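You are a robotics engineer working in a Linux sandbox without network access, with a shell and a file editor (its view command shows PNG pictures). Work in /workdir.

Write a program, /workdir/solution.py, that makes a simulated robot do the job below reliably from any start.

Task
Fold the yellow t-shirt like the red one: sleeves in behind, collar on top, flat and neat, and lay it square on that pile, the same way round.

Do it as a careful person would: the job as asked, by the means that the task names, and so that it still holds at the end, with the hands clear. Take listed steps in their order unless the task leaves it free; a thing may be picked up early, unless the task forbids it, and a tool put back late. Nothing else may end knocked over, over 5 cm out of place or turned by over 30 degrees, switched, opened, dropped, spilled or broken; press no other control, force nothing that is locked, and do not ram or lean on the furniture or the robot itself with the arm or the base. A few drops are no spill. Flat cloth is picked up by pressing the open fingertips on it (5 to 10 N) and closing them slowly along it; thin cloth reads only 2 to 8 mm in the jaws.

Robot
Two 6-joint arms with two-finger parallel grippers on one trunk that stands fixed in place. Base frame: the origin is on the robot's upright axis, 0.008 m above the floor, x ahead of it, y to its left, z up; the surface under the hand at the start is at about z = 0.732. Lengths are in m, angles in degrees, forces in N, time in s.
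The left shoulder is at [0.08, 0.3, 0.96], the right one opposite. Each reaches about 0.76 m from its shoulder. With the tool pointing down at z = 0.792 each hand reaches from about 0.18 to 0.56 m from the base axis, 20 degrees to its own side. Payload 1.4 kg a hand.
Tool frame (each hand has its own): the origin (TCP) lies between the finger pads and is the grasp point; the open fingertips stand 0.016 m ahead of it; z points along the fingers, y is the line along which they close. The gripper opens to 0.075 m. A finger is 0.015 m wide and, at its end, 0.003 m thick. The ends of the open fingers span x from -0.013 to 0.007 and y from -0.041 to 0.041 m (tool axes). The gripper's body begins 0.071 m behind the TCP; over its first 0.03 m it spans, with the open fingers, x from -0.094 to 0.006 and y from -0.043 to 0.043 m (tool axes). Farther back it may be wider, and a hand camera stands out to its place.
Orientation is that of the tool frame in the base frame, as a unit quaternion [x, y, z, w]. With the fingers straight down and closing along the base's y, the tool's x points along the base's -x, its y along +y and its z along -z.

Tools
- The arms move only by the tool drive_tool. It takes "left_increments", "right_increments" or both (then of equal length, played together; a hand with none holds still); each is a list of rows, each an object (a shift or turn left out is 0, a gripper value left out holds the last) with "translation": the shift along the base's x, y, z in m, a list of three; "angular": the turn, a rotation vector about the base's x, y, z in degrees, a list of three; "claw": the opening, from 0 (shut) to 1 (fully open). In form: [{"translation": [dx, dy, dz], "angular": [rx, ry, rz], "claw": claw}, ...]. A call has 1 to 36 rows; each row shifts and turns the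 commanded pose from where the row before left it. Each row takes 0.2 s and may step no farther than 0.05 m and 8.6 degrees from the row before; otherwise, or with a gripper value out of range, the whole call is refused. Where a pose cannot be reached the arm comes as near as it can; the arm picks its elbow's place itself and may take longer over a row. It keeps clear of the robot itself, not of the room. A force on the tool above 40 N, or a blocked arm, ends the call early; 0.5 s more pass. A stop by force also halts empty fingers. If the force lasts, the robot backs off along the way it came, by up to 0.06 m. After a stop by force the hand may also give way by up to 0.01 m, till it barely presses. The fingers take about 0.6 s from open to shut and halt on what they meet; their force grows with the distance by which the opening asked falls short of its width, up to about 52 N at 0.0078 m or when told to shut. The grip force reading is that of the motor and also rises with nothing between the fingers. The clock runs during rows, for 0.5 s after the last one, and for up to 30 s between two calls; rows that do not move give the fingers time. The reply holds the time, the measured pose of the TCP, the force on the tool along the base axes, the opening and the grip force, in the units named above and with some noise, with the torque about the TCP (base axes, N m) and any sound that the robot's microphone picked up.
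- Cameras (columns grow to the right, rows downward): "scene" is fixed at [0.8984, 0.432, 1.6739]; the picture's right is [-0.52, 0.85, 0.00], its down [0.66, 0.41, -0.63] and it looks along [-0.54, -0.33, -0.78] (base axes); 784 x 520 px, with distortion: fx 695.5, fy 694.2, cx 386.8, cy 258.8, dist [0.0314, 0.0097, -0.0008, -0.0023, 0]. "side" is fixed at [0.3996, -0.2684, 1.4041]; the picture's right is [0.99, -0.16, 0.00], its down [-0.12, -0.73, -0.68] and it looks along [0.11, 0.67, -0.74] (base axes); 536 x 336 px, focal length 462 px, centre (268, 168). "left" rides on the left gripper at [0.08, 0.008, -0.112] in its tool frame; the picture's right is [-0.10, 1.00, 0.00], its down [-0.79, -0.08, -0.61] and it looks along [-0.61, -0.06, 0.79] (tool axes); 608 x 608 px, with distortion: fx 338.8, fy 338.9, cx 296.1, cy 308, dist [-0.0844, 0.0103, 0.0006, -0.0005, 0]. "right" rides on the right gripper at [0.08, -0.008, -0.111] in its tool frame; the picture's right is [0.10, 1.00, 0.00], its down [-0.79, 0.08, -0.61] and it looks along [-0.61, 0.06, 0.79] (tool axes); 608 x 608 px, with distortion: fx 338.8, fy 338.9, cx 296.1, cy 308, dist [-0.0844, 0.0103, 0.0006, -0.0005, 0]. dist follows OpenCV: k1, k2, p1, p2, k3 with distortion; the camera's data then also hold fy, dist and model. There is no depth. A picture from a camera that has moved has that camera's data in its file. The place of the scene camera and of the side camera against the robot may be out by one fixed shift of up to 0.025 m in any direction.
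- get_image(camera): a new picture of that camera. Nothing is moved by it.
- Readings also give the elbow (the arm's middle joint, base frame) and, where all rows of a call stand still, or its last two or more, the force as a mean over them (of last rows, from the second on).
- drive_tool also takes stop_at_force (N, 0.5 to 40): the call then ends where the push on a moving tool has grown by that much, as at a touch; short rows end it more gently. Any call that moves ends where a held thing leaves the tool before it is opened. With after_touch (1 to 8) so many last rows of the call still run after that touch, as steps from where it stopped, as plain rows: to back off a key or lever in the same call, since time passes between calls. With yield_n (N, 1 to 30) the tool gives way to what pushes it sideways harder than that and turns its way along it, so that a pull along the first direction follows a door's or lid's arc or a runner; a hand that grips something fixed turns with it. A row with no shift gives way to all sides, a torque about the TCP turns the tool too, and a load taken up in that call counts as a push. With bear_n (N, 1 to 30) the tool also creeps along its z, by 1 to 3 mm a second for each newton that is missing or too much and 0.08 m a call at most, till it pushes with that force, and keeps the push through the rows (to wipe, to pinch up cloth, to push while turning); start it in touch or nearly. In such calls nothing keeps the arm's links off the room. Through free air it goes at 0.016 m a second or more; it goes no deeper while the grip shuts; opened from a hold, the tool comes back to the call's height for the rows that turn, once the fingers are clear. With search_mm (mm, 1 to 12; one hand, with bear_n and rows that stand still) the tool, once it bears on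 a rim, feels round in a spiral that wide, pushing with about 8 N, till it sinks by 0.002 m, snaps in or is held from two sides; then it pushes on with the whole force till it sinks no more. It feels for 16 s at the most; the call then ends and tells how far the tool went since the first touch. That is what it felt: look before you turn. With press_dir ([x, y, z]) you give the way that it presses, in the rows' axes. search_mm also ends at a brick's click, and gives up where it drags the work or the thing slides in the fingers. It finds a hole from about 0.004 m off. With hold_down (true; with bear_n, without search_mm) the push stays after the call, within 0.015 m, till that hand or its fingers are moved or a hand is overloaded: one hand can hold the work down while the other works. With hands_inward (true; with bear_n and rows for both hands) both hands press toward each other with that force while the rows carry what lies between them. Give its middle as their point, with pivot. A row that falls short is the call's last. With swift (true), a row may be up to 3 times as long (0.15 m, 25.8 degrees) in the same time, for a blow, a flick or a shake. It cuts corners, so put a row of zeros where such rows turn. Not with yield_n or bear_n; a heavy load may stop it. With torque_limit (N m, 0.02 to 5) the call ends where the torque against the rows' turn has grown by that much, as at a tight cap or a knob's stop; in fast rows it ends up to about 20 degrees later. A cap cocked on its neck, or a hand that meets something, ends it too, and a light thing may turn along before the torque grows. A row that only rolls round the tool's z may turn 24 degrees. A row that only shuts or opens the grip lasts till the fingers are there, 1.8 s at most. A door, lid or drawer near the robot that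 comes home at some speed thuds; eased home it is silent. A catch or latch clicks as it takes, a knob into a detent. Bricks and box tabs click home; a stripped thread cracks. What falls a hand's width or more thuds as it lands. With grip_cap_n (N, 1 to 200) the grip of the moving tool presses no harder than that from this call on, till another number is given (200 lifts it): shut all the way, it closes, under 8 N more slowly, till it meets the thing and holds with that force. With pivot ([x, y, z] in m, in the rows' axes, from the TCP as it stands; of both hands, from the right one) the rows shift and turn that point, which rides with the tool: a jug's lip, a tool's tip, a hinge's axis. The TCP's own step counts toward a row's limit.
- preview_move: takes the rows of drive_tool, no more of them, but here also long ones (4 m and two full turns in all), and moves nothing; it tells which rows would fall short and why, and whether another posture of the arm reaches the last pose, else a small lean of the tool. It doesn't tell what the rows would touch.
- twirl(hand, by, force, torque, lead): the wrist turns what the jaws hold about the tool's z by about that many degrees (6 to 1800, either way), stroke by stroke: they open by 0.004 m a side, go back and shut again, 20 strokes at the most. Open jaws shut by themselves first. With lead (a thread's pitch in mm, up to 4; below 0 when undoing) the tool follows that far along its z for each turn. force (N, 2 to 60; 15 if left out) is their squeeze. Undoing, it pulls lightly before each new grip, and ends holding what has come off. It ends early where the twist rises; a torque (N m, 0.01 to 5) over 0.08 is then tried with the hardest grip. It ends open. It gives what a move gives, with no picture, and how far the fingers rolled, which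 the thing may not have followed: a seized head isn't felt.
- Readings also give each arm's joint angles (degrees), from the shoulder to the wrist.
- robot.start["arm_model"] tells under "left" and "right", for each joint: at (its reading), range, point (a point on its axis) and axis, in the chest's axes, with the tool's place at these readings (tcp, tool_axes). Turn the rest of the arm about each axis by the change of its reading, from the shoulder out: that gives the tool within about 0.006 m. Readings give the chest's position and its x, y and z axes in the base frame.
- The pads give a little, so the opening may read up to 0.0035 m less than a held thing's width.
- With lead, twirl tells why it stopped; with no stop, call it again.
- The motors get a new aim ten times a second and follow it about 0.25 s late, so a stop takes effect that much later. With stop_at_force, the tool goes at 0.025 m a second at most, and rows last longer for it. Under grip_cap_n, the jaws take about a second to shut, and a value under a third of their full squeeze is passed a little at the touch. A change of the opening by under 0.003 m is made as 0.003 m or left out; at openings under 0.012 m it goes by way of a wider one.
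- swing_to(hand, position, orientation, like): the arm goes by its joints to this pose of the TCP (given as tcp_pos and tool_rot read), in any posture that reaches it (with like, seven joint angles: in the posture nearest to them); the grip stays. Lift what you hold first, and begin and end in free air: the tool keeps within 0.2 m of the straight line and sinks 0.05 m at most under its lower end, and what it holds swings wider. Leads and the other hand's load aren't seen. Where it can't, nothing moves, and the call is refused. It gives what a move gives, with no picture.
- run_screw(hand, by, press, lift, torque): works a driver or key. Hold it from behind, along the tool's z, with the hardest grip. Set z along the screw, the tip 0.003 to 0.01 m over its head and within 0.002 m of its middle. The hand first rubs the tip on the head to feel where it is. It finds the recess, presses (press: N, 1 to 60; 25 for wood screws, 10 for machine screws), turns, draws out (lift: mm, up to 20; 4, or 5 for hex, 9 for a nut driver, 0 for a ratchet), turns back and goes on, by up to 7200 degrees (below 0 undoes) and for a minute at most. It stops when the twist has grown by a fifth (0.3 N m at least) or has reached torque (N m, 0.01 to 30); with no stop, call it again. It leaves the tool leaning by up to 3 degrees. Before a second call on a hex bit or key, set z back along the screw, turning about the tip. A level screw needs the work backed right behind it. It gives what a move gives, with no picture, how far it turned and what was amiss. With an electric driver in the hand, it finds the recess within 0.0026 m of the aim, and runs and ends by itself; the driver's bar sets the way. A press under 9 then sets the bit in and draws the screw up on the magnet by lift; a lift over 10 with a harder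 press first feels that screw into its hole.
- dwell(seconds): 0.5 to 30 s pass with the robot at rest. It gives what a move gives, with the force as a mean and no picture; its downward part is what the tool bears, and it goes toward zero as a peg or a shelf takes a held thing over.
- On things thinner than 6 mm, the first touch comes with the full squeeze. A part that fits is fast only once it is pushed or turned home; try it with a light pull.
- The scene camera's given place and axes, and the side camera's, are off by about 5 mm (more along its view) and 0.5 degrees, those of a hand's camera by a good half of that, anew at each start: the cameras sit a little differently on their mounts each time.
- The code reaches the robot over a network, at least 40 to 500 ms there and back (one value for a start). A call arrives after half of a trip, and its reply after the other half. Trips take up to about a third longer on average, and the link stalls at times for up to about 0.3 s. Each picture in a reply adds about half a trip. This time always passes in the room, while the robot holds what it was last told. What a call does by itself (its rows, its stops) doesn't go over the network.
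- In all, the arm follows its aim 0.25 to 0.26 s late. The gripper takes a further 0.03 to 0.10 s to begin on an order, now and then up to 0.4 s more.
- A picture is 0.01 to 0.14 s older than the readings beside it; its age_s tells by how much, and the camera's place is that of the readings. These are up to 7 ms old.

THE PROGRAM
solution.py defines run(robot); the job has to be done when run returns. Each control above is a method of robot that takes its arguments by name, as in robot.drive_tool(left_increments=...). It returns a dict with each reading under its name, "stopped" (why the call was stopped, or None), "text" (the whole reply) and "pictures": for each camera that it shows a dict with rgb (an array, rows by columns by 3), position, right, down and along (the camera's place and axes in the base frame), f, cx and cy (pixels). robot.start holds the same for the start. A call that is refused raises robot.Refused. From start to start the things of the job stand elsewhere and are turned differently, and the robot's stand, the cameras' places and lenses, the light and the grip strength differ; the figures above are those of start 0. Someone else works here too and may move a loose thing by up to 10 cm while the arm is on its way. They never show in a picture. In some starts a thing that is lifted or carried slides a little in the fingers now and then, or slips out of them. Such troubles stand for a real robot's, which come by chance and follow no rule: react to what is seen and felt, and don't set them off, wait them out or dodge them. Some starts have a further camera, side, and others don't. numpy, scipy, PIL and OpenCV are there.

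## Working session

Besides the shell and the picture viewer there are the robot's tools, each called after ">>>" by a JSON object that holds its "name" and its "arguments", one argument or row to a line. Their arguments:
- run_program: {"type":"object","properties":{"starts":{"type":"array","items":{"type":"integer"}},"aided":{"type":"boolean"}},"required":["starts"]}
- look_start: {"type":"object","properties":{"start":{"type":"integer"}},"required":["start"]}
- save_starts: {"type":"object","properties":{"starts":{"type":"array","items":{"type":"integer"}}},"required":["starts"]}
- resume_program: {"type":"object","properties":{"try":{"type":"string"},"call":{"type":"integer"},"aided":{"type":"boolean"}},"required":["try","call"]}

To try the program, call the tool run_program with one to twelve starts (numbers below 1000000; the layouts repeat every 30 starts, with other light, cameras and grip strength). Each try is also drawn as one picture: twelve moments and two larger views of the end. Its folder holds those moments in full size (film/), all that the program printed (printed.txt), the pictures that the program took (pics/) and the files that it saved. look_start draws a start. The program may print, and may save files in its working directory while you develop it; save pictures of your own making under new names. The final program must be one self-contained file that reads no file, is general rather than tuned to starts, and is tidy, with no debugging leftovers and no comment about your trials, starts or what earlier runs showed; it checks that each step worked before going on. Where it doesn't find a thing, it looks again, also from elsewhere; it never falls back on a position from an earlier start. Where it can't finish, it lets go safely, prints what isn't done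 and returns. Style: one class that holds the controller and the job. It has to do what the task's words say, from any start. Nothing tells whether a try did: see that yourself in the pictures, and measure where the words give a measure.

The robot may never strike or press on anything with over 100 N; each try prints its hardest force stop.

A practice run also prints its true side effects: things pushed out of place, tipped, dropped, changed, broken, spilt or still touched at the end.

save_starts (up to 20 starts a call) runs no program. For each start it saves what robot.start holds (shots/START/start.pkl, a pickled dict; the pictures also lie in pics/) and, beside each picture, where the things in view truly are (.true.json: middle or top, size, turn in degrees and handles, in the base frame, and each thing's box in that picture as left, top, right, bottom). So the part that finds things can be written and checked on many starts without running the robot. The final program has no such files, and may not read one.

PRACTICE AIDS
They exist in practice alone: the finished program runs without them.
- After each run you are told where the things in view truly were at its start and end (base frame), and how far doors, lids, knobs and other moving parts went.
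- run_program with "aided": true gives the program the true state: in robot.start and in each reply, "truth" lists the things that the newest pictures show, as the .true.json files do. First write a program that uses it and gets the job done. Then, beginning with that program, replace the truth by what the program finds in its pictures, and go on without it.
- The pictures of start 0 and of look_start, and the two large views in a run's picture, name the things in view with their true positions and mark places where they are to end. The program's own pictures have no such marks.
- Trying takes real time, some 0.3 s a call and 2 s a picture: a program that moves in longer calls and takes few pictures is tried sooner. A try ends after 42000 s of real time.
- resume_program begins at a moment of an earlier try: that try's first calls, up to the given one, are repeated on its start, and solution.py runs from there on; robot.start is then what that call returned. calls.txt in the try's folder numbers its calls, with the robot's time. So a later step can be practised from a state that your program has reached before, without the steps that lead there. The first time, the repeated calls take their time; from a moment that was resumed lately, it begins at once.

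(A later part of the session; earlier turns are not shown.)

>>> {"name": "run_program", "arguments": {
  "starts": [4002,4003,4004,4005,4006,4007,4008,4009,4010,4011,4012,4013]
}}

```text
start 4002: the program ran to its end; ended at 271 s after 143 calls; force stops 0; side effects: none; picture: runs/073_start4002/film.png
truly, at the start (base frame, m): yellow t-shirt middle [0.398, 0.018, 0.744], its own corners (two of the hem, then the upper outer ends) [[0.203, -0.145, 0.744], [0.184, 0.156, 0.744], [0.485, 0.254, 0.745], [0.513, -0.205, 0.745]], the middle of its top edge [0.578, 0.029, 0.744], 100% lying open; folded red t-shirt middle [0.271, -0.335, 0.772], turned -95.0 degrees; folded white t-shirt middle [0.276, -0.33, 0.752], turned -97.0 degrees
truly, at the end (base frame, m): yellow t-shirt middle [0.266, -0.339, 0.794], its own corners (two of the hem, then the upper outer ends) [[0.358, -0.311, 0.792], [0.348, -0.399, 0.795], [0.297, -0.32, 0.793], [0.286, -0.367, 0.788]], the middle of its top edge [0.363, -0.358, 0.788], 29% lying open; folded red t-shirt middle [0.27, -0.335, 0.772], turned -95.0 degrees; folded white t-shirt middle [0.276, -0.33, 0.752], turned -97.0 degrees

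start 4003: the program ran to its end; ended at 316 s after 143 calls; force stops 0; side effects: none; picture: runs/073_start4003/film.png
truly, at the start (base frame, m): yellow t-shirt middle [0.408, 0.089, 0.75], its own corners (two of the hem, then the upper outer ends) [[0.206, -0.065, 0.75], [0.2, 0.236, 0.751], [0.505, 0.321, 0.751], [0.513, -0.139, 0.751]], the middle of its top edge [0.588, 0.093, 0.75], 100% lying open; folded red t-shirt middle [0.492, -0.323, 0.779], turned -116.0 degrees; folded white t-shirt middle [0.494, -0.32, 0.758], turned -119.0 degrees
truly, at the end (base frame, m): yellow t-shirt middle [0.48, -0.326, 0.801], its own corners (two of the hem, then the upper outer ends) [[0.564, -0.354, 0.796], [0.529, -0.414, 0.791], [0.525, -0.304, 0.803], [0.478, -0.374, 0.804]], the middle of its top edge [0.573, -0.365, 0.791], 28% lying open; folded red t-shirt middle [0.492, -0.323, 0.779], turned -116.0 degrees; folded white t-shirt middle [0.494, -0.32, 0.758], turned -119.0 degrees

start 4004: the program ran to its end; ended at 249 s after 134 calls; force stops 0; side effects: none; picture: runs/073_start4004/film.png
truly, at the start (base frame, m): yellow t-shirt middle [0.476, 0.041, 0.746], its own corners (two of the hem, then the upper outer ends) [[0.286, -0.129, 0.746], [0.257, 0.171, 0.746], [0.554, 0.28, 0.747], [0.599, -0.178, 0.747]], the middle of its top edge [0.655, 0.058, 0.745], 100% lying open; folded red t-shirt middle [0.457, -0.337, 0.774], turned -71.0 degrees; folded white t-shirt middle [0.46, -0.327, 0.754], turned -73.0 degrees
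truly, at the end (base frame, m): yellow t-shirt middle [0.461, -0.343, 0.796], its own corners (two of the hem, then the upper outer ends) [[0.539, -0.295, 0.793], [0.557, -0.359, 0.796], [0.476, -0.303, 0.797], [0.489, -0.376, 0.793]], the middle of its top edge [0.548, -0.306, 0.791], 28% lying open; folded red t-shirt middle [0.457, -0.337, 0.774], turned -71.0 degrees; folded white t-shirt middle [0.46, -0.327, 0.754], turned -73.0 degrees

start 4005: the program ran to its end; ended at 247 s after 134 calls; force stops 0; side effects: none; picture: runs/073_start4005/film.png
truly, at the start (base frame, m): yellow t-shirt middle [0.512, 0.019, 0.751], its own corners (two of the hem, then the upper outer ends) [[0.324, -0.152, 0.751], [0.293, 0.147, 0.752], [0.589, 0.258, 0.752], [0.637, -0.2, 0.752]], the middle of its top edge [0.692, 0.037, 0.751], 100% lying open; folded red t-shirt middle [0.354, -0.411, 0.78], turned -115.0 degrees; folded white t-shirt middle [0.358, -0.409, 0.759], turned -118.0 degrees
truly, at the end (base frame, m): yellow t-shirt middle [0.344, -0.405, 0.8], its own corners (two of the hem, then the upper outer ends) [[0.432, -0.413, 0.797], [0.383, -0.497, 0.791], [0.389, -0.396, 0.802], [0.356, -0.445, 0.798]], the middle of its top edge [0.437, -0.451, 0.791], 30% lying open; folded red t-shirt middle [0.354, -0.411, 0.78], turned -115.0 degrees; folded white t-shirt middle [0.358, -0.409, 0.759], turned -118.0 degrees

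start 4006: the program ran to its end; ended at 266 s after 134 calls; force stops 0; side effects: none; picture: runs/073_start4006/film.png
truly, at the start (base frame, m): yellow t-shirt middle [0.454, -0.002, 0.738], its own corners (two of the hem, then the upper outer ends) [[0.24, -0.14, 0.737], [0.259, 0.161, 0.738], [0.569, 0.222, 0.739], [0.541, -0.238, 0.739]], the middle of its top edge [0.634, -0.013, 0.737], 100% lying open; folded red t-shirt middle [0.462, -0.487, 0.766], turned -56.0 degrees; folded white t-shirt middle [0.461, -0.486, 0.745], turned -58.0 degrees
truly, at the end (base frame, m): yellow t-shirt middle [0.458, -0.487, 0.789], its own corners (two of the hem, then the upper outer ends) [[0.518, -0.416, 0.781], [0.554, -0.486, 0.793], [0.467, -0.444, 0.798], [0.502, -0.506, 0.792]], the middle of its top edge [0.541, -0.434, 0.778], 28% lying open; folded red t-shirt middle [0.462, -0.488, 0.766], turned -56.0 degrees; folded white t-shirt middle [0.461, -0.486, 0.745], turned -58.0 degrees

start 4007: the program ran to its end; ended at 250 s after 134 calls; force stops 0; side effects: none; picture: runs/073_start4007/film.png
truly, at the start (base frame, m): yellow t-shirt middle [0.461, 0.063, 0.742], its own corners (two of the hem, then the upper outer ends) [[0.235, -0.052, 0.741], [0.284, 0.246, 0.742], [0.599, 0.274, 0.743], [0.523, -0.18, 0.743]], the middle of its top edge [0.639, 0.034, 0.741], 100% lying open; folded red t-shirt middle [0.42, -0.314, 0.77], turned -75.0 degrees; folded white t-shirt middle [0.423, -0.304, 0.75], turned -78.0 degrees
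truly, at the end (base frame, m): yellow t-shirt middle [0.413, -0.32, 0.792], its own corners (two of the hem, then the upper outer ends) [[0.494, -0.274, 0.784], [0.491, -0.326, 0.79], [0.432, -0.274, 0.797], [0.446, -0.36, 0.795]], the middle of its top edge [0.507, -0.297, 0.786], 26% lying open; folded red t-shirt middle [0.42, -0.314, 0.77], turned -75.0 degrees; folded white t-shirt middle [0.423, -0.304, 0.75], turned -78.0 degrees

start 4008: the program ran to its end; ended at 250 s after 143 calls; force stops 0; side effects: none; picture: runs/073_start4008/film.png
truly, at the start (base frame, m): yellow t-shirt middle [0.387, 0.123, 0.739], its own corners (two of the hem, then the upper outer ends) [[0.197, -0.046, 0.739], [0.169, 0.254, 0.739], [0.466, 0.362, 0.74], [0.509, -0.097, 0.74]], the middle of its top edge [0.566, 0.14, 0.738], 100% lying open; folded red t-shirt middle [0.268, -0.369, 0.767], turned -87.0 degrees; folded white t-shirt middle [0.274, -0.364, 0.747], turned -90.0 degrees
truly, at the end (base frame, m): yellow t-shirt middle [0.264, -0.366, 0.789], its own corners (two of the hem, then the upper outer ends) [[0.342, -0.336, 0.78], [0.339, -0.427, 0.785], [0.298, -0.334, 0.797], [0.283, -0.41, 0.79]], the middle of its top edge [0.364, -0.366, 0.779], 28% lying open; folded red t-shirt middle [0.268, -0.369, 0.767], turned -87.0 degrees; folded white t-shirt middle [0.274, -0.364, 0.747], turned -90.0 degrees

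start 4009: the program ran to its end; ended at 296 s after 134 calls; force stops 0; side effects: none; picture: runs/073_start4009/film.png
truly, at the start (base frame, m): yellow t-shirt middle [0.468, -0.022, 0.75], its own corners (two of the hem, then the upper outer ends) [[0.253, -0.158, 0.75], [0.274, 0.142, 0.75], [0.585, 0.2, 0.751], [0.553, -0.259, 0.751]], the middle of its top edge [0.648, -0.035, 0.749], 100% lying open; folded red t-shirt middle [0.41, -0.453, 0.778], turned -74.0 degrees; folded white t-shirt middle [0.414, -0.443, 0.758], turned -77.0 degrees
truly, at the end (base frame, m): yellow t-shirt middle [0.401, -0.448, 0.8], its own corners (two of the hem, then the upper outer ends) [[0.481, -0.39, 0.796], [0.493, -0.483, 0.805], [0.427, -0.418, 0.8], [0.425, -0.48, 0.806]], the middle of its top edge [0.497, -0.421, 0.791], 29% lying open; folded red t-shirt middle [0.41, -0.453, 0.778], turned -74.0 degrees; folded white t-shirt middle [0.414, -0.443, 0.758], turned -77.0 degrees

start 4010: the program ran to its end; ended at 229 s after 134 calls; force stops 0; side effects: none; picture: runs/073_start4010/film.png
truly, at the start (base frame, m): yellow t-shirt middle [0.456, -0.012, 0.736], its own corners (two of the hem, then the upper outer ends) [[0.243, -0.15, 0.735], [0.26, 0.15, 0.736], [0.57, 0.212, 0.736], [0.543, -0.248, 0.736]], the middle of its top edge [0.636, -0.022, 0.735], 100% lying open; folded red t-shirt middle [0.339, -0.415, 0.764], turned -120.0 degrees; folded white t-shirt middle [0.342, -0.413, 0.743], turned -123.0 degrees
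truly, at the end (base frame, m): yellow t-shirt middle [0.329, -0.416, 0.785], its own corners (two of the hem, then the upper outer ends) [[0.413, -0.443, 0.778], [0.372, -0.495, 0.781], [0.372, -0.399, 0.787], [0.33, -0.451, 0.786]], the middle of its top edge [0.414, -0.468, 0.776], 28% lying open; folded red t-shirt middle [0.339, -0.415, 0.764], turned -120.0 degrees; folded white t-shirt middle [0.342, -0.413, 0.743], turned -123.0 degrees

start 4011: the program ran to its end; ended at 269 s after 134 calls; force stops 0; side effects: none; picture: runs/073_start4011/film.png
truly, at the start (base frame, m): yellow t-shirt middle [0.529, 0.081, 0.75], its own corners (two of the hem, then the upper outer ends) [[0.367, -0.114, 0.749], [0.294, 0.178, 0.75], [0.571, 0.329, 0.75], [0.683, -0.117, 0.75]], the middle of its top edge [0.704, 0.125, 0.749], 100% lying open; folded red t-shirt middle [0.444, -0.383, 0.778], turned -69.0 degrees; folded white t-shirt middle [0.447, -0.372, 0.757], turned -72.0 degrees
truly, at the end (base frame, m): yellow t-shirt middle [0.439, -0.389, 0.799], its own corners (two of the hem, then the upper outer ends) [[0.511, -0.338, 0.797], [0.534, -0.415, 0.796], [0.447, -0.347, 0.802], [0.471, -0.41, 0.799]], the middle of its top edge [0.536, -0.359, 0.79], 29% lying open; folded red t-shirt middle [0.444, -0.383, 0.778], turned -69.0 degrees; folded white t-shirt middle [0.447, -0.372, 0.757], turned -72.0 degrees

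start 4012: the program ran to its end; ended at 308 s after 145 calls; force stops 0; side effects: none; picture: runs/073_start4012/film.png
truly, at the start (base frame, m): yellow t-shirt middle [0.503, 0.036, 0.744], its own corners (two of the hem, then the upper outer ends) [[0.324, -0.145, 0.743], [0.277, 0.152, 0.744], [0.567, 0.279, 0.745], [0.639, -0.176, 0.745]], the middle of its top edge [0.681, 0.064, 0.743], 100% lying open; folded red t-shirt middle [0.541, -0.352, 0.772], turned -102.0 degrees; folded white t-shirt middle [0.545, -0.348, 0.752], turned -104.0 degrees
truly, at the end (base frame, m): yellow t-shirt middle [0.532, -0.355, 0.794], its own corners (two of the hem, then the upper outer ends) [[0.61, -0.344, 0.784], [0.607, -0.42, 0.789], [0.577, -0.334, 0.803], [0.546, -0.385, 0.788]], the middle of its top edge [0.623, -0.376, 0.784], 28% lying open; folded red t-shirt middle [0.541, -0.352, 0.772], turned -102.0 degrees; folded white t-shirt middle [0.545, -0.348, 0.752], turned -104.0 degrees

start 4013: the program ran to its end; ended at 312 s after 145 calls; force stops 0; side effects: none; picture: runs/073_start4013/film.png
truly, at the start (base frame, m): yellow t-shirt middle [0.535, -0.083, 0.748], its own corners (two of the hem, then the upper outer ends) [[0.327, -0.229, 0.747], [0.333, 0.072, 0.748], [0.641, 0.145, 0.748], [0.631, -0.315, 0.748]], the middle of its top edge [0.715, -0.087, 0.747], 100% lying open; folded red t-shirt middle [0.44, -0.476, 0.776], turned -99.0 degrees; folded white t-shirt middle [0.446, -0.472, 0.755], turned -101.0 degrees
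truly, at the end (base frame, m): yellow t-shirt middle [0.43, -0.484, 0.797], its own corners (two of the hem, then the upper outer ends) [[0.517, -0.472, 0.794], [0.49, -0.508, 0.787], [0.467, -0.444, 0.8], [0.447, -0.522, 0.799]], the middle of its top edge [0.533, -0.5, 0.787], 28% lying open; folded red t-shirt middle [0.44, -0.476, 0.776], turned -99.0 degrees; folded white t-shirt middle [0.446, -0.472, 0.755], turned -101.0 degrees
```

```bash
cd /workdir && python3 ev.py 073
```

```text
4002 off [ 6 -6] yaw -1 size [196 192] edges [-6  5 11  0] worst size/edge [12 11] 
4003 off [-3 -4] yaw 0 size [199 176] edges [ 3 -3  2 -6] worst size/edge [4 6] 
4004 off [ 9 -7] yaw -1 size [187 189] edges [-14   2  12  -3] worst size/edge [12 14] 
4005 off [-2 -2] yaw -1 size [200 192] edges [ 4 -3  8  4] worst size/edge [12  8] 
4006 off [ 4 -2] yaw 1 size [199 182] edges [-5  5  1  1] worst size/edge [2 5] 
4007 off [ 2 -5] yaw -0 size [192 176] edges [-6 -2  2 -7] worst size/edge [7 7] 
4008 off [ 6 -1] yaw -4 size [197 184] edges [-3  4  4  2] worst size/edge [4 4] 
4009 off [0 9] yaw -2 size [195 179] edges [  0   0 -11   9] worst size/edge [ 4 11] 
4010 off [ 0 -7] yaw -0 size [194 183] edges [-2 -2  8 -6] worst size/edge [5 8] 
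4011 off [ 1 -5] yaw 1 size [199 181] edges [-1  1  6 -4] worst size/edge [1 6] 
4012 off [-2 -4] yaw 1 size [190 190] edges [-2 -6  9  1] worst size/edge [10  9] 
4013 off [ 1 -7] yaw 2 size [201 179] edges [-2  4  7 -5] worst size/edge [2 7] 
```

View /workdir/pics/m.png

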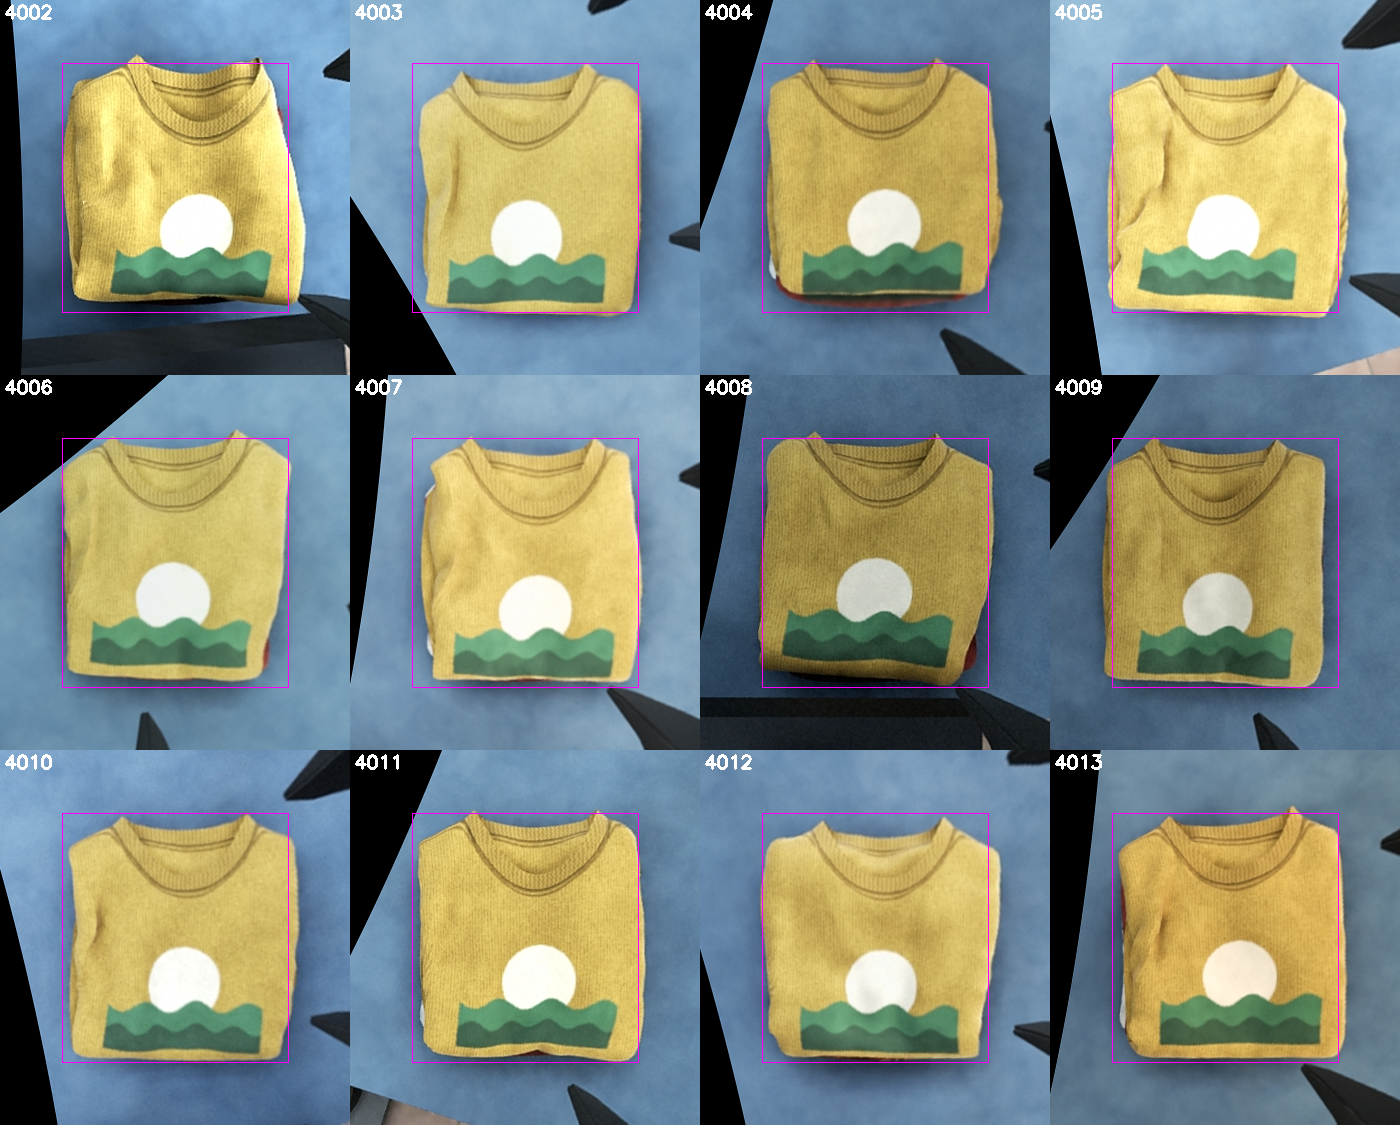

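>>> {"name": "run_program", "arguments": {
  "starts": [4014,4015,4016,4017,4018,4019,4020,4021,4022,4023,4024,4025]
}}

```text
start 4014: the program ran to its end; ended at 261 s after 143 calls; force stops 0; side effects: none; picture: runs/074_start4014/film.png
truly, at the start (base frame, m): yellow t-shirt middle [0.379, 0.011, 0.739], its own corners (two of the hem, then the upper outer ends) [[0.179, -0.147, 0.739], [0.169, 0.154, 0.739], [0.472, 0.244, 0.74], [0.488, -0.216, 0.74]], the middle of its top edge [0.559, 0.017, 0.738], 100% lying open; folded red t-shirt middle [0.347, -0.402, 0.767], turned -121.0 degrees; folded white t-shirt middle [0.349, -0.398, 0.747], turned -124.0 degrees
truly, at the end (base frame, m): yellow t-shirt middle [0.337, -0.403, 0.789], its own corners (two of the hem, then the upper outer ends) [[0.429, -0.428, 0.785], [0.389, -0.488, 0.785], [0.379, -0.388, 0.791], [0.327, -0.444, 0.793]], the middle of its top edge [0.417, -0.457, 0.781], 27% lying open; folded red t-shirt middle [0.348, -0.402, 0.767], turned -121.0 degrees; folded white t-shirt middle [0.349, -0.398, 0.747], turned -124.0 degrees

start 4015: the program ran to its end; ended at 280 s after 143 calls; force stops 0; side effects: none; picture: runs/074_start4015/film.png
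truly, at the start (base frame, m): yellow t-shirt middle [0.431, 0.032, 0.743], its own corners (two of the hem, then the upper outer ends) [[0.252, -0.149, 0.743], [0.206, 0.149, 0.744], [0.496, 0.275, 0.744], [0.566, -0.18, 0.744]], the middle of its top edge [0.609, 0.059, 0.743], 100% lying open; folded red t-shirt middle [0.371, -0.393, 0.771], turned -89.0 degrees; folded white t-shirt middle [0.377, -0.387, 0.751], turned -92.0 degrees
truly, at the end (base frame, m): yellow t-shirt middle [0.36, -0.391, 0.794], its own corners (two of the hem, then the upper outer ends) [[0.454, -0.369, 0.789], [0.442, -0.439, 0.783], [0.389, -0.345, 0.798], [0.379, -0.42, 0.795]], the middle of its top edge [0.457, -0.399, 0.787], 27% lying open; folded red t-shirt middle [0.371, -0.393, 0.771], turned -89.0 degrees; folded white t-shirt middle [0.377, -0.387, 0.751], turned -92.0 degrees

start 4016: the program ran to its end; ended at 314 s after 165 calls; force stops 0; side effects: none; picture: runs/074_start4016/film.png
truly, at the start (base frame, m): yellow t-shirt middle [0.41, 0.099, 0.74], its own corners (two of the hem, then the upper outer ends) [[0.22, -0.07, 0.74], [0.192, 0.23, 0.74], [0.49, 0.337, 0.741], [0.532, -0.121, 0.741]], the middle of its top edge [0.589, 0.115, 0.74], 100% lying open; folded red t-shirt middle [0.315, -0.316, 0.768], turned -64.0 degrees; folded white t-shirt middle [0.317, -0.308, 0.748], turned -66.0 degrees
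truly, at the end (base frame, m): yellow t-shirt middle [0.303, -0.321, 0.789], its own corners (two of the hem, then the upper outer ends) [[0.379, -0.248, 0.785], [0.368, -0.309, 0.78], [0.298, -0.282, 0.792], [0.339, -0.339, 0.79]], the middle of its top edge [0.394, -0.278, 0.782], 29% lying open; folded red t-shirt middle [0.315, -0.317, 0.768], turned -64.0 degrees; folded white t-shirt middle [0.317, -0.308, 0.748], turned -66.0 degrees

start 4017: the program ran to its end; ended at 303 s after 143 calls; force stops 0; side effects: none; picture: runs/074_start4017/film.png
truly, at the start (base frame, m): yellow t-shirt middle [0.431, 0.125, 0.748], its own corners (two of the hem, then the upper outer ends) [[0.273, -0.074, 0.748], [0.194, 0.217, 0.749], [0.469, 0.374, 0.749], [0.589, -0.071, 0.749]], the middle of its top edge [0.605, 0.172, 0.748], 100% lying open; folded red t-shirt middle [0.534, -0.27, 0.777], turned -68.0 degrees; folded white t-shirt middle [0.537, -0.259, 0.756], turned -70.0 degrees
truly, at the end (base frame, m): yellow t-shirt middle [0.528, -0.265, 0.798], its own corners (two of the hem, then the upper outer ends) [[0.608, -0.203, 0.792], [0.577, -0.248, 0.788], [0.535, -0.226, 0.799], [0.558, -0.296, 0.803]], the middle of its top edge [0.622, -0.232, 0.789], 29% lying open; folded red t-shirt middle [0.534, -0.27, 0.777], turned -68.0 degrees; folded white t-shirt middle [0.537, -0.259, 0.756], turned -70.0 degrees

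start 4018: the program ran to its end; ended at 251 s after 134 calls; force stops 0; side effects: none; picture: runs/074_start4018/film.png
truly, at the start (base frame, m): yellow t-shirt middle [0.505, 0.081, 0.744], its own corners (two of the hem, then the upper outer ends) [[0.262, 0.006, 0.744], [0.361, 0.291, 0.744], [0.676, 0.266, 0.745], [0.526, -0.169, 0.745]], the middle of its top edge [0.675, 0.023, 0.744], 100% lying open
truly, at the end (base frame, m): yellow t-shirt middle [0.536, -0.328, 0.794], its own corners (two of the hem, then the upper outer ends) [[0.625, -0.335, 0.79], [0.598, -0.407, 0.8], [0.579, -0.299, 0.797], [0.547, -0.369, 0.794]], the middle of its top edge [0.628, -0.373, 0.784], 28% lying open; folded red t-shirt middle [0.546, -0.324, 0.772], turned -109.0 degrees; folded white t-shirt middle [0.551, -0.321, 0.752], turned -112.0 degrees

start 4019: the program ran to its end; ended at 283 s after 134 calls; force stops 0; side effects: none; picture: runs/074_start4019/film.png
truly, at the start (base frame, m): yellow t-shirt middle [0.464, 0.185, 0.746], its own corners (two of the hem, then the upper outer ends) [[0.248, 0.05, 0.746], [0.271, 0.351, 0.747], [0.582, 0.407, 0.747], [0.548, -0.052, 0.747]], the middle of its top edge [0.644, 0.171, 0.746], 100% lying open; folded red t-shirt middle [0.492, -0.239, 0.775], turned -95.0 degrees; folded white t-shirt middle [0.496, -0.235, 0.754], turned -98.0 degrees
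truly, at the end (base frame, m): yellow t-shirt middle [0.486, -0.237, 0.798], its own corners (two of the hem, then the upper outer ends) [[0.566, -0.227, 0.79], [0.55, -0.261, 0.786], [0.506, -0.213, 0.805], [0.502, -0.282, 0.8]], the middle of its top edge [0.588, -0.238, 0.786], 27% lying open; folded red t-shirt middle [0.492, -0.239, 0.775], turned -95.0 degrees; folded white t-shirt middle [0.496, -0.235, 0.754], turned -98.0 degrees

start 4020: the program ran to its end; ended at 331 s after 146 calls; force stops 0; side effects: none; picture: runs/074_start4020/film.png
truly, at the start (base frame, m): yellow t-shirt middle [0.478, 0.166, 0.742], its own corners (two of the hem, then the upper outer ends) [[0.268, 0.023, 0.741], [0.278, 0.324, 0.742], [0.587, 0.393, 0.743], [0.571, -0.067, 0.743]], the middle of its top edge [0.658, 0.161, 0.741], 100% lying open; folded red t-shirt middle [0.531, -0.301, 0.77], turned -64.0 degrees; folded white t-shirt middle [0.532, -0.291, 0.75], turned -66.0 degrees
truly, at the end (base frame, m): yellow t-shirt middle [0.532, -0.302, 0.793], its own corners (two of the hem, then the upper outer ends) [[0.606, -0.248, 0.785], [0.619, -0.331, 0.782], [0.542, -0.254, 0.796], [0.568, -0.327, 0.794]], the middle of its top edge [0.621, -0.255, 0.78], 28% lying open; folded red t-shirt middle [0.531, -0.301, 0.77], turned -64.0 degrees; folded white t-shirt middle [0.532, -0.291, 0.75], turned -66.0 degrees

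start 4021: the program ran to its end; ended at 281 s after 143 calls; force stops 0; side effects: none; picture: runs/074_start4021/film.png
truly, at the start (base frame, m): yellow t-shirt middle [0.441, 0.044, 0.744], its own corners (two of the hem, then the upper outer ends) [[0.246, -0.119, 0.744], [0.228, 0.182, 0.745], [0.529, 0.279, 0.745], [0.556, -0.18, 0.745]], the middle of its top edge [0.621, 0.054, 0.744], 100% lying open; folded red t-shirt middle [0.324, -0.447, 0.773], turned -92.0 degrees; folded white t-shirt middle [0.329, -0.442, 0.752], turned -94.0 degrees
truly, at the end (base frame, m): yellow t-shirt middle [0.315, -0.454, 0.794], its own corners (two of the hem, then the upper outer ends) [[0.4, -0.442, 0.789], [0.391, -0.501, 0.784], [0.344, -0.421, 0.798], [0.34, -0.49, 0.797]], the middle of its top edge [0.413, -0.452, 0.785], 28% lying open; folded red t-shirt middle [0.324, -0.447, 0.773], turned -92.0 degrees; folded white t-shirt middle [0.329, -0.442, 0.752], turned -94.0 degrees

start 4022: the program ran to its end; ended at 282 s after 143 calls; force stops 0; side effects: none; picture: runs/074_start4022/film.png
truly, at the start (base frame, m): yellow t-shirt middle [0.448, 0.079, 0.742], its own corners (two of the hem, then the upper outer ends) [[0.253, -0.084, 0.741], [0.234, 0.217, 0.742], [0.535, 0.315, 0.743], [0.563, -0.144, 0.743]], the middle of its top edge [0.628, 0.09, 0.741], 100% lying open; folded red t-shirt middle [0.545, -0.316, 0.77], turned -116.0 degrees; folded white t-shirt middle [0.546, -0.311, 0.75], turned -119.0 degrees
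truly, at the end (base frame, m): yellow t-shirt middle [0.535, -0.317, 0.793], its own corners (two of the hem, then the upper outer ends) [[0.624, -0.338, 0.786], [0.592, -0.378, 0.782], [0.579, -0.296, 0.796], [0.538, -0.367, 0.799]], the middle of its top edge [0.623, -0.362, 0.782], 27% lying open; folded red t-shirt middle [0.545, -0.316, 0.77], turned -116.0 degrees; folded white t-shirt middle [0.546, -0.311, 0.75], turned -119.0 degrees

start 4023: the program ran to its end; ended at 286 s after 143 calls; force stops 0; side effects: none; picture: runs/074_start4023/film.png
truly, at the start (base frame, m): yellow t-shirt middle [0.438, 0.042, 0.75], its own corners (two of the hem, then the upper outer ends) [[0.209, -0.067, 0.75], [0.265, 0.229, 0.751], [0.581, 0.25, 0.751], [0.495, -0.203, 0.751]], the middle of its top edge [0.616, 0.009, 0.75], 100% lying open; folded red t-shirt middle [0.35, -0.381, 0.778], turned -87.0 degrees; folded white t-shirt middle [0.355, -0.373, 0.758], turned -90.0 degrees
truly, at the end (base frame, m): yellow t-shirt middle [0.344, -0.383, 0.801], its own corners (two of the hem, then the upper outer ends) [[0.426, -0.359, 0.79], [0.435, -0.435, 0.794], [0.38, -0.355, 0.808], [0.365, -0.414, 0.801]], the middle of its top edge [0.436, -0.386, 0.795], 26% lying open; folded red t-shirt middle [0.35, -0.381, 0.778], turned -87.0 degrees; folded white t-shirt middle [0.355, -0.373, 0.758], turned -90.0 degrees

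start 4024: the program ran to its end; ended at 258 s after 143 calls; force stops 0; side effects: none; picture: runs/074_start4024/film.png
truly, at the start (base frame, m): yellow t-shirt middle [0.422, 0.039, 0.745], its own corners (two of the hem, then the upper outer ends) [[0.243, -0.141, 0.744], [0.197, 0.157, 0.745], [0.487, 0.282, 0.746], [0.558, -0.173, 0.746]], the middle of its top edge [0.6, 0.067, 0.744], 100% lying open; folded red t-shirt middle [0.391, -0.372, 0.773], turned -114.0 degrees; folded white t-shirt middle [0.392, -0.368, 0.752], turned -117.0 degrees
truly, at the end (base frame, m): yellow t-shirt middle [0.381, -0.375, 0.795], its own corners (two of the hem, then the upper outer ends) [[0.476, -0.376, 0.789], [0.431, -0.417, 0.796], [0.415, -0.361, 0.797], [0.389, -0.416, 0.797]], the middle of its top edge [0.474, -0.408, 0.785], 28% lying open; folded red t-shirt middle [0.391, -0.372, 0.773], turned -114.0 degrees; folded white t-shirt middle [0.392, -0.368, 0.752], turned -117.0 degrees

start 4025: the program ran to its end; ended at 264 s after 143 calls; force stops 0; side effects: none; picture: runs/074_start4025/film.png
truly, at the start (base frame, m): yellow t-shirt middle [0.411, 0.12, 0.737], its own corners (two of the hem, then the upper outer ends) [[0.239, -0.066, 0.737], [0.182, 0.229, 0.737], [0.467, 0.365, 0.738], [0.554, -0.087, 0.738]], the middle of its top edge [0.588, 0.154, 0.736], 100% lying open; folded red t-shirt middle [0.386, -0.381, 0.765], turned -58.0 degrees; folded white t-shirt middle [0.386, -0.374, 0.745], turned -61.0 degrees
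truly, at the end (base frame, m): yellow t-shirt middle [0.384, -0.387, 0.786], its own corners (two of the hem, then the upper outer ends) [[0.446, -0.315, 0.78], [0.48, -0.392, 0.786], [0.389, -0.348, 0.787], [0.42, -0.411, 0.785]], the middle of its top edge [0.467, -0.331, 0.777], 29% lying open; folded red t-shirt middle [0.386, -0.381, 0.765], turned -58.0 degrees; folded white t-shirt middle [0.386, -0.374, 0.745], turned -61.0 degrees
```

```bash
cd /workdir && python3 ev.py 074
```

```text
4014 off [ 1 -5] yaw -3 size [192 185] edges [-1 -4  8 -2] worst size/edge [7 8] 
4015 off [1 0] yaw -3 size [195 179] edges [-1  2 -2  0] worst size/edge [4 2] 
4016 off [-3 -2] yaw 2 size [197 186] edges [-1 -2  5  3] worst size/edge [6 5] 
4017 off [8 6] yaw -2 size [201 183] edges [-6 11 -2  8] worst size/edge [ 3 11] 
4018 off [ 4 -6] yaw -0 size [201 182] edges [-3  5  7 -5] worst size/edge [2 7] 
4019 off [2 2] yaw 3 size [200 172] edges [-2  5 -5 -1] worst size/edge [8 5] 
4020 off [ 3 -3] yaw 1 size [195 181] edges [-6  2  3 -1] worst size/edge [4 6] 
4021 off [ 1 -7] yaw 2 size [193 183] edges [-2 -1  9 -3] worst size/edge [6 9] 
4022 off [ 0 -2] yaw -3 size [196 174] edges [ 2 -4 -1 -3] worst size/edge [6 4] 
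4023 off [ 3 -2] yaw 1 size [191 178] edges [-8  0  1 -3] worst size/edge [8 8] 
4024 off [ 1 -5] yaw 4 size [194 187] edges [ 1  0 11  0] worst size/edge [ 7 11] 
4025 off [ 5 -3] yaw -3 size [194 190] edges [-5  1  8  2] worst size/edge [10  8] 
```

View /workdir/pics/m.png

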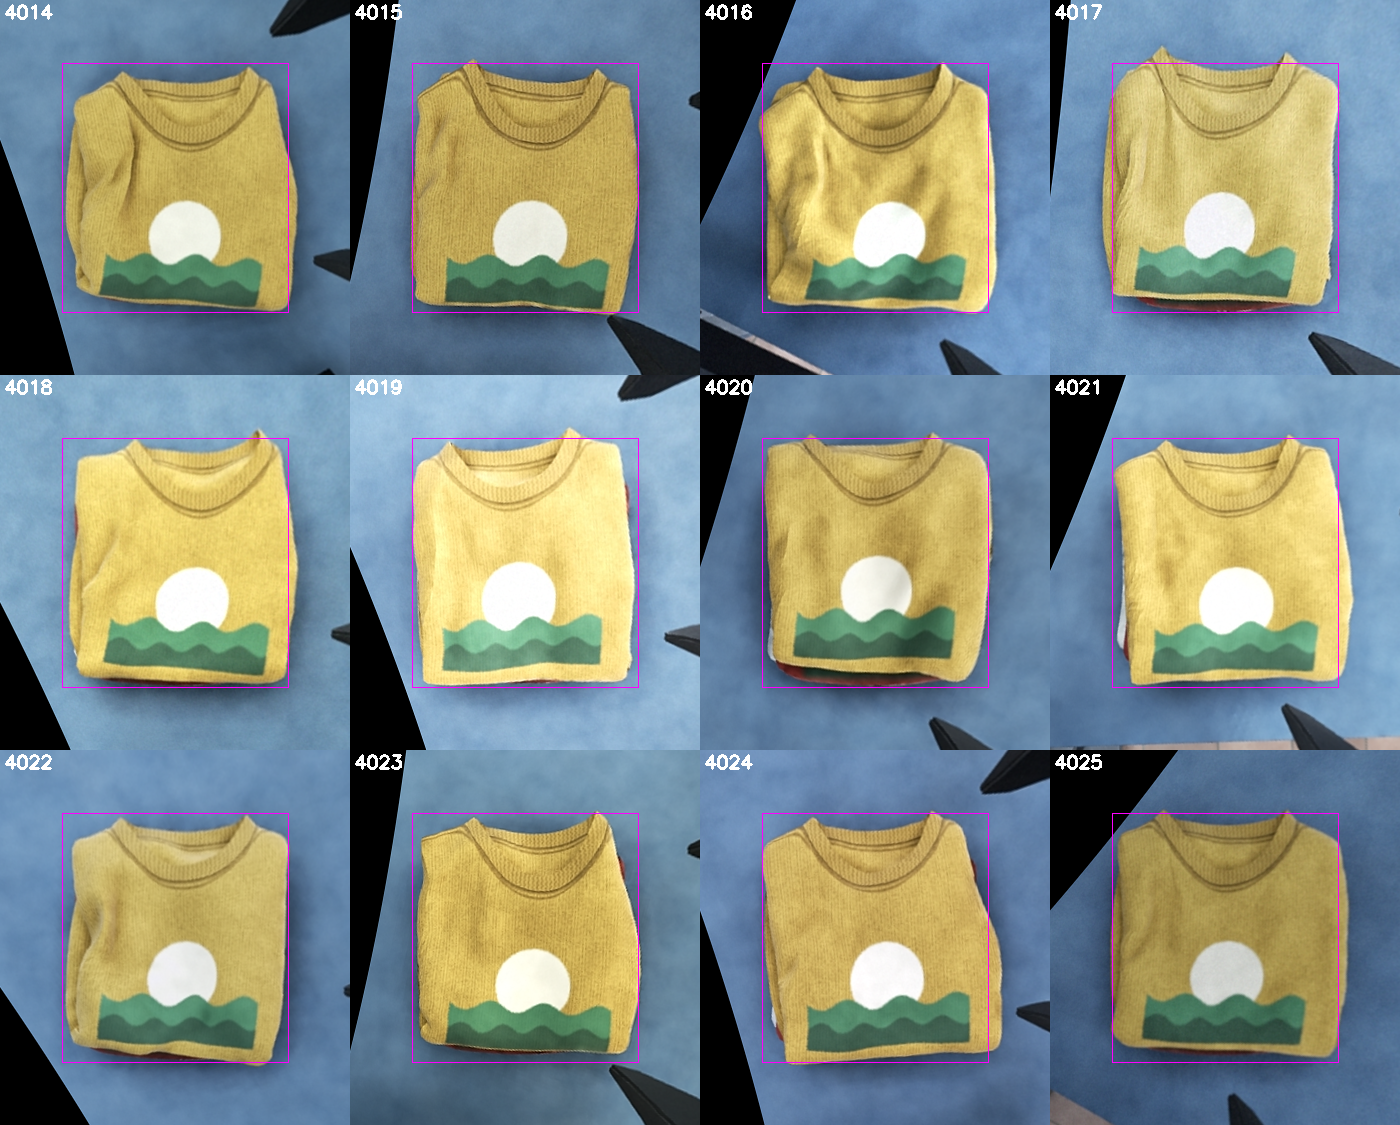

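>>> {"name": "run_program", "arguments": {
  "starts": [4026,4027,4028,4029,4030,4031,4045,4075,4105,4135,4165,4195]
}}

```text
start 4026: the program ran to its end; ended at 238 s after 134 calls; force stops 0; side effects: none; picture: runs/075_start4026/film.png
truly, at the start (base frame, m): yellow t-shirt middle [0.469, -0.093, 0.741], its own corners (two of the hem, then the upper outer ends) [[0.236, -0.195, 0.74], [0.303, 0.099, 0.741], [0.619, 0.109, 0.741], [0.517, -0.34, 0.741]], the middle of its top edge [0.645, -0.133, 0.74], 100% lying open; folded red t-shirt middle [0.344, -0.508, 0.769], turned -122.0 degrees; folded white t-shirt middle [0.346, -0.507, 0.748], turned -124.0 degrees
truly, at the end (base frame, m): yellow t-shirt middle [0.333, -0.499, 0.791], its own corners (two of the hem, then the upper outer ends) [[0.432, -0.523, 0.787], [0.38, -0.548, 0.781], [0.368, -0.463, 0.793], [0.325, -0.549, 0.796]], the middle of its top edge [0.415, -0.556, 0.782], 28% lying open; folded red t-shirt middle [0.344, -0.508, 0.769], turned -122.0 degrees; folded white t-shirt middle [0.346, -0.507, 0.748], turned -124.0 degrees

start 4027: the program ran to its end; ended at 306 s after 145 calls; force stops 0; side effects: none; picture: runs/075_start4027/film.png
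truly, at the start (base frame, m): yellow t-shirt middle [0.487, 0.091, 0.738], its own corners (two of the hem, then the upper outer ends) [[0.252, -0.005, 0.737], [0.325, 0.287, 0.738], [0.642, 0.29, 0.738], [0.529, -0.157, 0.738]], the middle of its top edge [0.662, 0.048, 0.737], 100% lying open; folded red t-shirt middle [0.506, -0.295, 0.766], turned -48.0 degrees; folded white t-shirt middle [0.505, -0.292, 0.745], turned -51.0 degrees
truly, at the end (base frame, m): yellow t-shirt middle [0.487, -0.304, 0.788], its own corners (two of the hem, then the upper outer ends) [[0.533, -0.22, 0.784], [0.554, -0.274, 0.777], [0.487, -0.257, 0.789], [0.532, -0.32, 0.796]], the middle of its top edge [0.561, -0.234, 0.778], 29% lying open; folded red t-shirt middle [0.506, -0.295, 0.766], turned -48.0 degrees; folded white t-shirt middle [0.505, -0.292, 0.745], turned -51.0 degrees

start 4028: the program ran to its end; ended at 310 s after 154 calls; force stops 0; side effects: none; picture: runs/075_start4028/film.png
truly, at the start (base frame, m): yellow t-shirt middle [0.432, -0.118, 0.743], its own corners (two of the hem, then the upper outer ends) [[0.189, -0.195, 0.743], [0.286, 0.091, 0.744], [0.601, 0.068, 0.744], [0.454, -0.368, 0.744]], the middle of its top edge [0.602, -0.175, 0.743], 100% lying open; folded red t-shirt middle [0.431, -0.512, 0.772], turned -61.0 degrees; folded white t-shirt middle [0.43, -0.509, 0.751], turned -63.0 degrees
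truly, at the end (base frame, m): yellow t-shirt middle [0.429, -0.517, 0.793], its own corners (two of the hem, then the upper outer ends) [[0.491, -0.462, 0.785], [0.518, -0.516, 0.789], [0.442, -0.473, 0.797], [0.474, -0.539, 0.792]], the middle of its top edge [0.517, -0.467, 0.783], 29% lying open; folded red t-shirt middle [0.431, -0.512, 0.772], turned -60.0 degrees; folded white t-shirt middle [0.43, -0.509, 0.751], turned -63.0 degrees

start 4029: the program ran to its end; ended at 261 s after 143 calls; force stops 0; side effects: none; picture: runs/075_start4029/film.png
truly, at the start (base frame, m): yellow t-shirt middle [0.411, 0.087, 0.736], its own corners (two of the hem, then the upper outer ends) [[0.181, -0.022, 0.736], [0.239, 0.274, 0.737], [0.554, 0.293, 0.737], [0.466, -0.159, 0.737]], the middle of its top edge [0.588, 0.052, 0.736], 100% lying open; folded red t-shirt middle [0.404, -0.373, 0.765], turned -91.0 degrees; folded white t-shirt middle [0.41, -0.368, 0.744], turned -94.0 degrees
truly, at the end (base frame, m): yellow t-shirt middle [0.399, -0.376, 0.786], its own corners (two of the hem, then the upper outer ends) [[0.486, -0.352, 0.781], [0.479, -0.434, 0.776], [0.434, -0.333, 0.791], [0.41, -0.414, 0.784]], the middle of its top edge [0.497, -0.364, 0.777], 28% lying open; folded red t-shirt middle [0.404, -0.373, 0.765], turned -91.0 degrees; folded white t-shirt middle [0.41, -0.368, 0.744], turned -94.0 degrees

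start 4030: the program ran to its end; ended at 244 s after 134 calls; force stops 0; side effects: none; picture: runs/075_start4030/film.png
truly, at the start (base frame, m): yellow t-shirt middle [0.483, -0.016, 0.747], its own corners (two of the hem, then the upper outer ends) [[0.273, -0.16, 0.747], [0.284, 0.141, 0.747], [0.592, 0.211, 0.748], [0.577, -0.249, 0.748]], the middle of its top edge [0.663, -0.022, 0.746], 100% lying open; folded red t-shirt middle [0.503, -0.448, 0.775], turned -56.0 degrees; folded white t-shirt middle [0.503, -0.446, 0.755], turned -59.0 degrees
truly, at the end (base frame, m): yellow t-shirt middle [0.499, -0.453, 0.797], its own corners (two of the hem, then the upper outer ends) [[0.556, -0.377, 0.792], [0.608, -0.461, 0.797], [0.52, -0.408, 0.797], [0.542, -0.459, 0.796]], the middle of its top edge [0.579, -0.395, 0.789], 29% lying open; folded red t-shirt middle [0.503, -0.448, 0.775], turned -56.0 degrees; folded white t-shirt middle [0.503, -0.446, 0.755], turned -59.0 degrees

start 4031: the program ran to its end; ended at 227 s after 134 calls; force stops 0; side effects: none; picture: runs/075_start4031/film.png
truly, at the start (base frame, m): yellow t-shirt middle [0.494, -0.082, 0.741], its own corners (two of the hem, then the upper outer ends) [[0.286, -0.227, 0.741], [0.293, 0.074, 0.742], [0.601, 0.146, 0.742], [0.59, -0.314, 0.742]], the middle of its top edge [0.675, -0.086, 0.741], 100% lying open; folded red t-shirt middle [0.366, -0.484, 0.77], turned -60.0 degrees; folded white t-shirt middle [0.366, -0.478, 0.749], turned -63.0 degrees
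truly, at the end (base frame, m): yellow t-shirt middle [0.364, -0.491, 0.791], its own corners (two of the hem, then the upper outer ends) [[0.425, -0.434, 0.787], [0.459, -0.487, 0.791], [0.384, -0.449, 0.797], [0.392, -0.506, 0.786]], the middle of its top edge [0.452, -0.447, 0.781], 29% lying open; folded red t-shirt middle [0.365, -0.484, 0.77], turned -60.0 degrees; folded white t-shirt middle [0.366, -0.478, 0.749], turned -63.0 degrees

start 4045: the program ran to its end; ended at 314 s after 165 calls; force stops 0; side effects: none; picture: runs/075_start4045/film.png
truly, at the start (base frame, m): yellow t-shirt middle [0.625, -0.015, 0.735], its own corners (two of the hem, then the upper outer ends) [[0.371, -0.016, 0.735], [0.548, 0.227, 0.736], [0.842, 0.111, 0.736], [0.571, -0.261, 0.736]], the middle of its top edge [0.77, -0.121, 0.735], 100% lying open; folded red t-shirt middle [0.282, -0.273, 0.764], turned -134.0 degrees; folded white t-shirt middle [0.291, -0.273, 0.743], turned -137.0 degrees
truly, at the end (base frame, m): yellow t-shirt middle [0.276, -0.259, 0.787], its own corners (two of the hem, then the upper outer ends) [[0.367, -0.296, 0.778], [0.295, -0.305, 0.775], [0.326, -0.253, 0.791], [0.266, -0.29, 0.784]], the middle of its top edge [0.352, -0.336, 0.775], 28% lying open; folded red t-shirt middle [0.282, -0.272, 0.764], turned -134.0 degrees; folded white t-shirt middle [0.291, -0.273, 0.743], turned -137.0 degrees; lint roller middle [0.403, -0.639, 0.759], turned -138.0 degrees

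start 4075: the program ran to its end; ended at 250 s after 143 calls; force stops 0; side effects: none; picture: runs/075_start4075/film.png
truly, at the start (base frame, m): yellow t-shirt middle [0.625, -0.015, 0.734], its own corners (two of the hem, then the upper outer ends) [[0.371, -0.016, 0.734], [0.548, 0.227, 0.735], [0.842, 0.111, 0.735], [0.571, -0.261, 0.735]], the middle of its top edge [0.77, -0.121, 0.734], 100% lying open; folded red t-shirt middle [0.282, -0.273, 0.763], turned -134.0 degrees; folded white t-shirt middle [0.291, -0.273, 0.742], turned -137.0 degrees
truly, at the end (base frame, m): yellow t-shirt middle [0.276, -0.266, 0.786], its own corners (two of the hem, then the upper outer ends) [[0.361, -0.301, 0.777], [0.267, -0.347, 0.774], [0.317, -0.271, 0.788], [0.272, -0.287, 0.784]], the middle of its top edge [0.351, -0.334, 0.774], 28% lying open; folded red t-shirt middle [0.282, -0.272, 0.763], turned -134.0 degrees; folded white t-shirt middle [0.291, -0.273, 0.742], turned -137.0 degrees; lint roller middle [0.403, -0.639, 0.758], turned -138.0 degrees

start 4105: the program ran to its end; ended at 299 s after 154 calls; force stops 0; side effects: none; picture: runs/075_start4105/film.png
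truly, at the start (base frame, m): yellow t-shirt middle [0.625, -0.015, 0.734], its own corners (two of the hem, then the upper outer ends) [[0.371, -0.016, 0.733], [0.548, 0.227, 0.734], [0.842, 0.111, 0.735], [0.571, -0.261, 0.735]], the middle of its top edge [0.77, -0.121, 0.733], 100% lying open; folded red t-shirt middle [0.282, -0.273, 0.762], turned -134.0 degrees; folded white t-shirt middle [0.291, -0.273, 0.741], turned -137.0 degrees
truly, at the end (base frame, m): yellow t-shirt middle [0.271, -0.267, 0.784], its own corners (two of the hem, then the upper outer ends) [[0.361, -0.296, 0.777], [0.294, -0.333, 0.774], [0.317, -0.273, 0.788], [0.266, -0.284, 0.785]], the middle of its top edge [0.347, -0.336, 0.774], 29% lying open; folded red t-shirt middle [0.281, -0.273, 0.762], turned -134.0 degrees; folded white t-shirt middle [0.29, -0.274, 0.741], turned -136.0 degrees; lint roller middle [0.403, -0.639, 0.757], turned -138.0 degrees

start 4135: the program ran to its end; ended at 260 s after 143 calls; force stops 0; side effects: none; picture: runs/075_start4135/film.png
truly, at the start (base frame, m): yellow t-shirt middle [0.431, 0.032, 0.746], its own corners (two of the hem, then the upper outer ends) [[0.252, -0.149, 0.746], [0.206, 0.149, 0.747], [0.496, 0.275, 0.747], [0.566, -0.18, 0.747]], the middle of its top edge [0.609, 0.059, 0.746], 100% lying open; folded red t-shirt middle [0.371, -0.393, 0.775], turned -89.0 degrees; folded white t-shirt middle [0.377, -0.387, 0.754], turned -92.0 degrees
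truly, at the end (base frame, m): yellow t-shirt middle [0.361, -0.395, 0.796], its own corners (two of the hem, then the upper outer ends) [[0.448, -0.357, 0.788], [0.445, -0.446, 0.794], [0.39, -0.357, 0.798], [0.377, -0.424, 0.79]], the middle of its top edge [0.458, -0.399, 0.786], 28% lying open; folded red t-shirt middle [0.371, -0.393, 0.775], turned -89.0 degrees; folded white t-shirt middle [0.377, -0.387, 0.754], turned -92.0 degrees

start 4165: the program ran to its end; ended at 275 s after 143 calls; force stops 0; side effects: none; picture: runs/075_start4165/film.png
truly, at the start (base frame, m): yellow t-shirt middle [0.431, 0.032, 0.747], its own corners (two of the hem, then the upper outer ends) [[0.252, -0.149, 0.747], [0.206, 0.149, 0.747], [0.496, 0.275, 0.748], [0.566, -0.18, 0.748]], the middle of its top edge [0.609, 0.059, 0.747], 100% lying open; folded red t-shirt middle [0.371, -0.393, 0.775], turned -89.0 degrees; folded white t-shirt middle [0.377, -0.387, 0.755], turned -92.0 degrees
truly, at the end (base frame, m): yellow t-shirt middle [0.366, -0.389, 0.797], its own corners (two of the hem, then the upper outer ends) [[0.452, -0.364, 0.794], [0.447, -0.45, 0.794], [0.407, -0.359, 0.801], [0.388, -0.416, 0.79]], the middle of its top edge [0.462, -0.391, 0.788], 28% lying open; folded red t-shirt middle [0.371, -0.393, 0.775], turned -89.0 degrees; folded white t-shirt middle [0.377, -0.387, 0.755], turned -92.0 degrees

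start 4195: the program ran to its end; ended at 304 s after 143 calls; force stops 0; side effects: none; picture: runs/075_start4195/film.png
truly, at the start (base frame, m): yellow t-shirt middle [0.431, 0.032, 0.743], its own corners (two of the hem, then the upper outer ends) [[0.252, -0.149, 0.742], [0.206, 0.149, 0.743], [0.496, 0.275, 0.744], [0.566, -0.18, 0.744]], the middle of its top edge [0.609, 0.059, 0.742], 100% lying open; folded red t-shirt middle [0.371, -0.393, 0.771], turned -89.0 degrees; folded white t-shirt middle [0.377, -0.387, 0.751], turned -92.0 degrees
truly, at the end (base frame, m): yellow t-shirt middle [0.36, -0.395, 0.793], its own corners (two of the hem, then the upper outer ends) [[0.445, -0.367, 0.785], [0.44, -0.448, 0.783], [0.394, -0.356, 0.798], [0.384, -0.421, 0.792]], the middle of its top edge [0.46, -0.394, 0.783], 28% lying open; folded red t-shirt middle [0.371, -0.393, 0.771], turned -89.0 degrees; folded white t-shirt middle [0.377, -0.387, 0.751], turned -92.0 degrees
```

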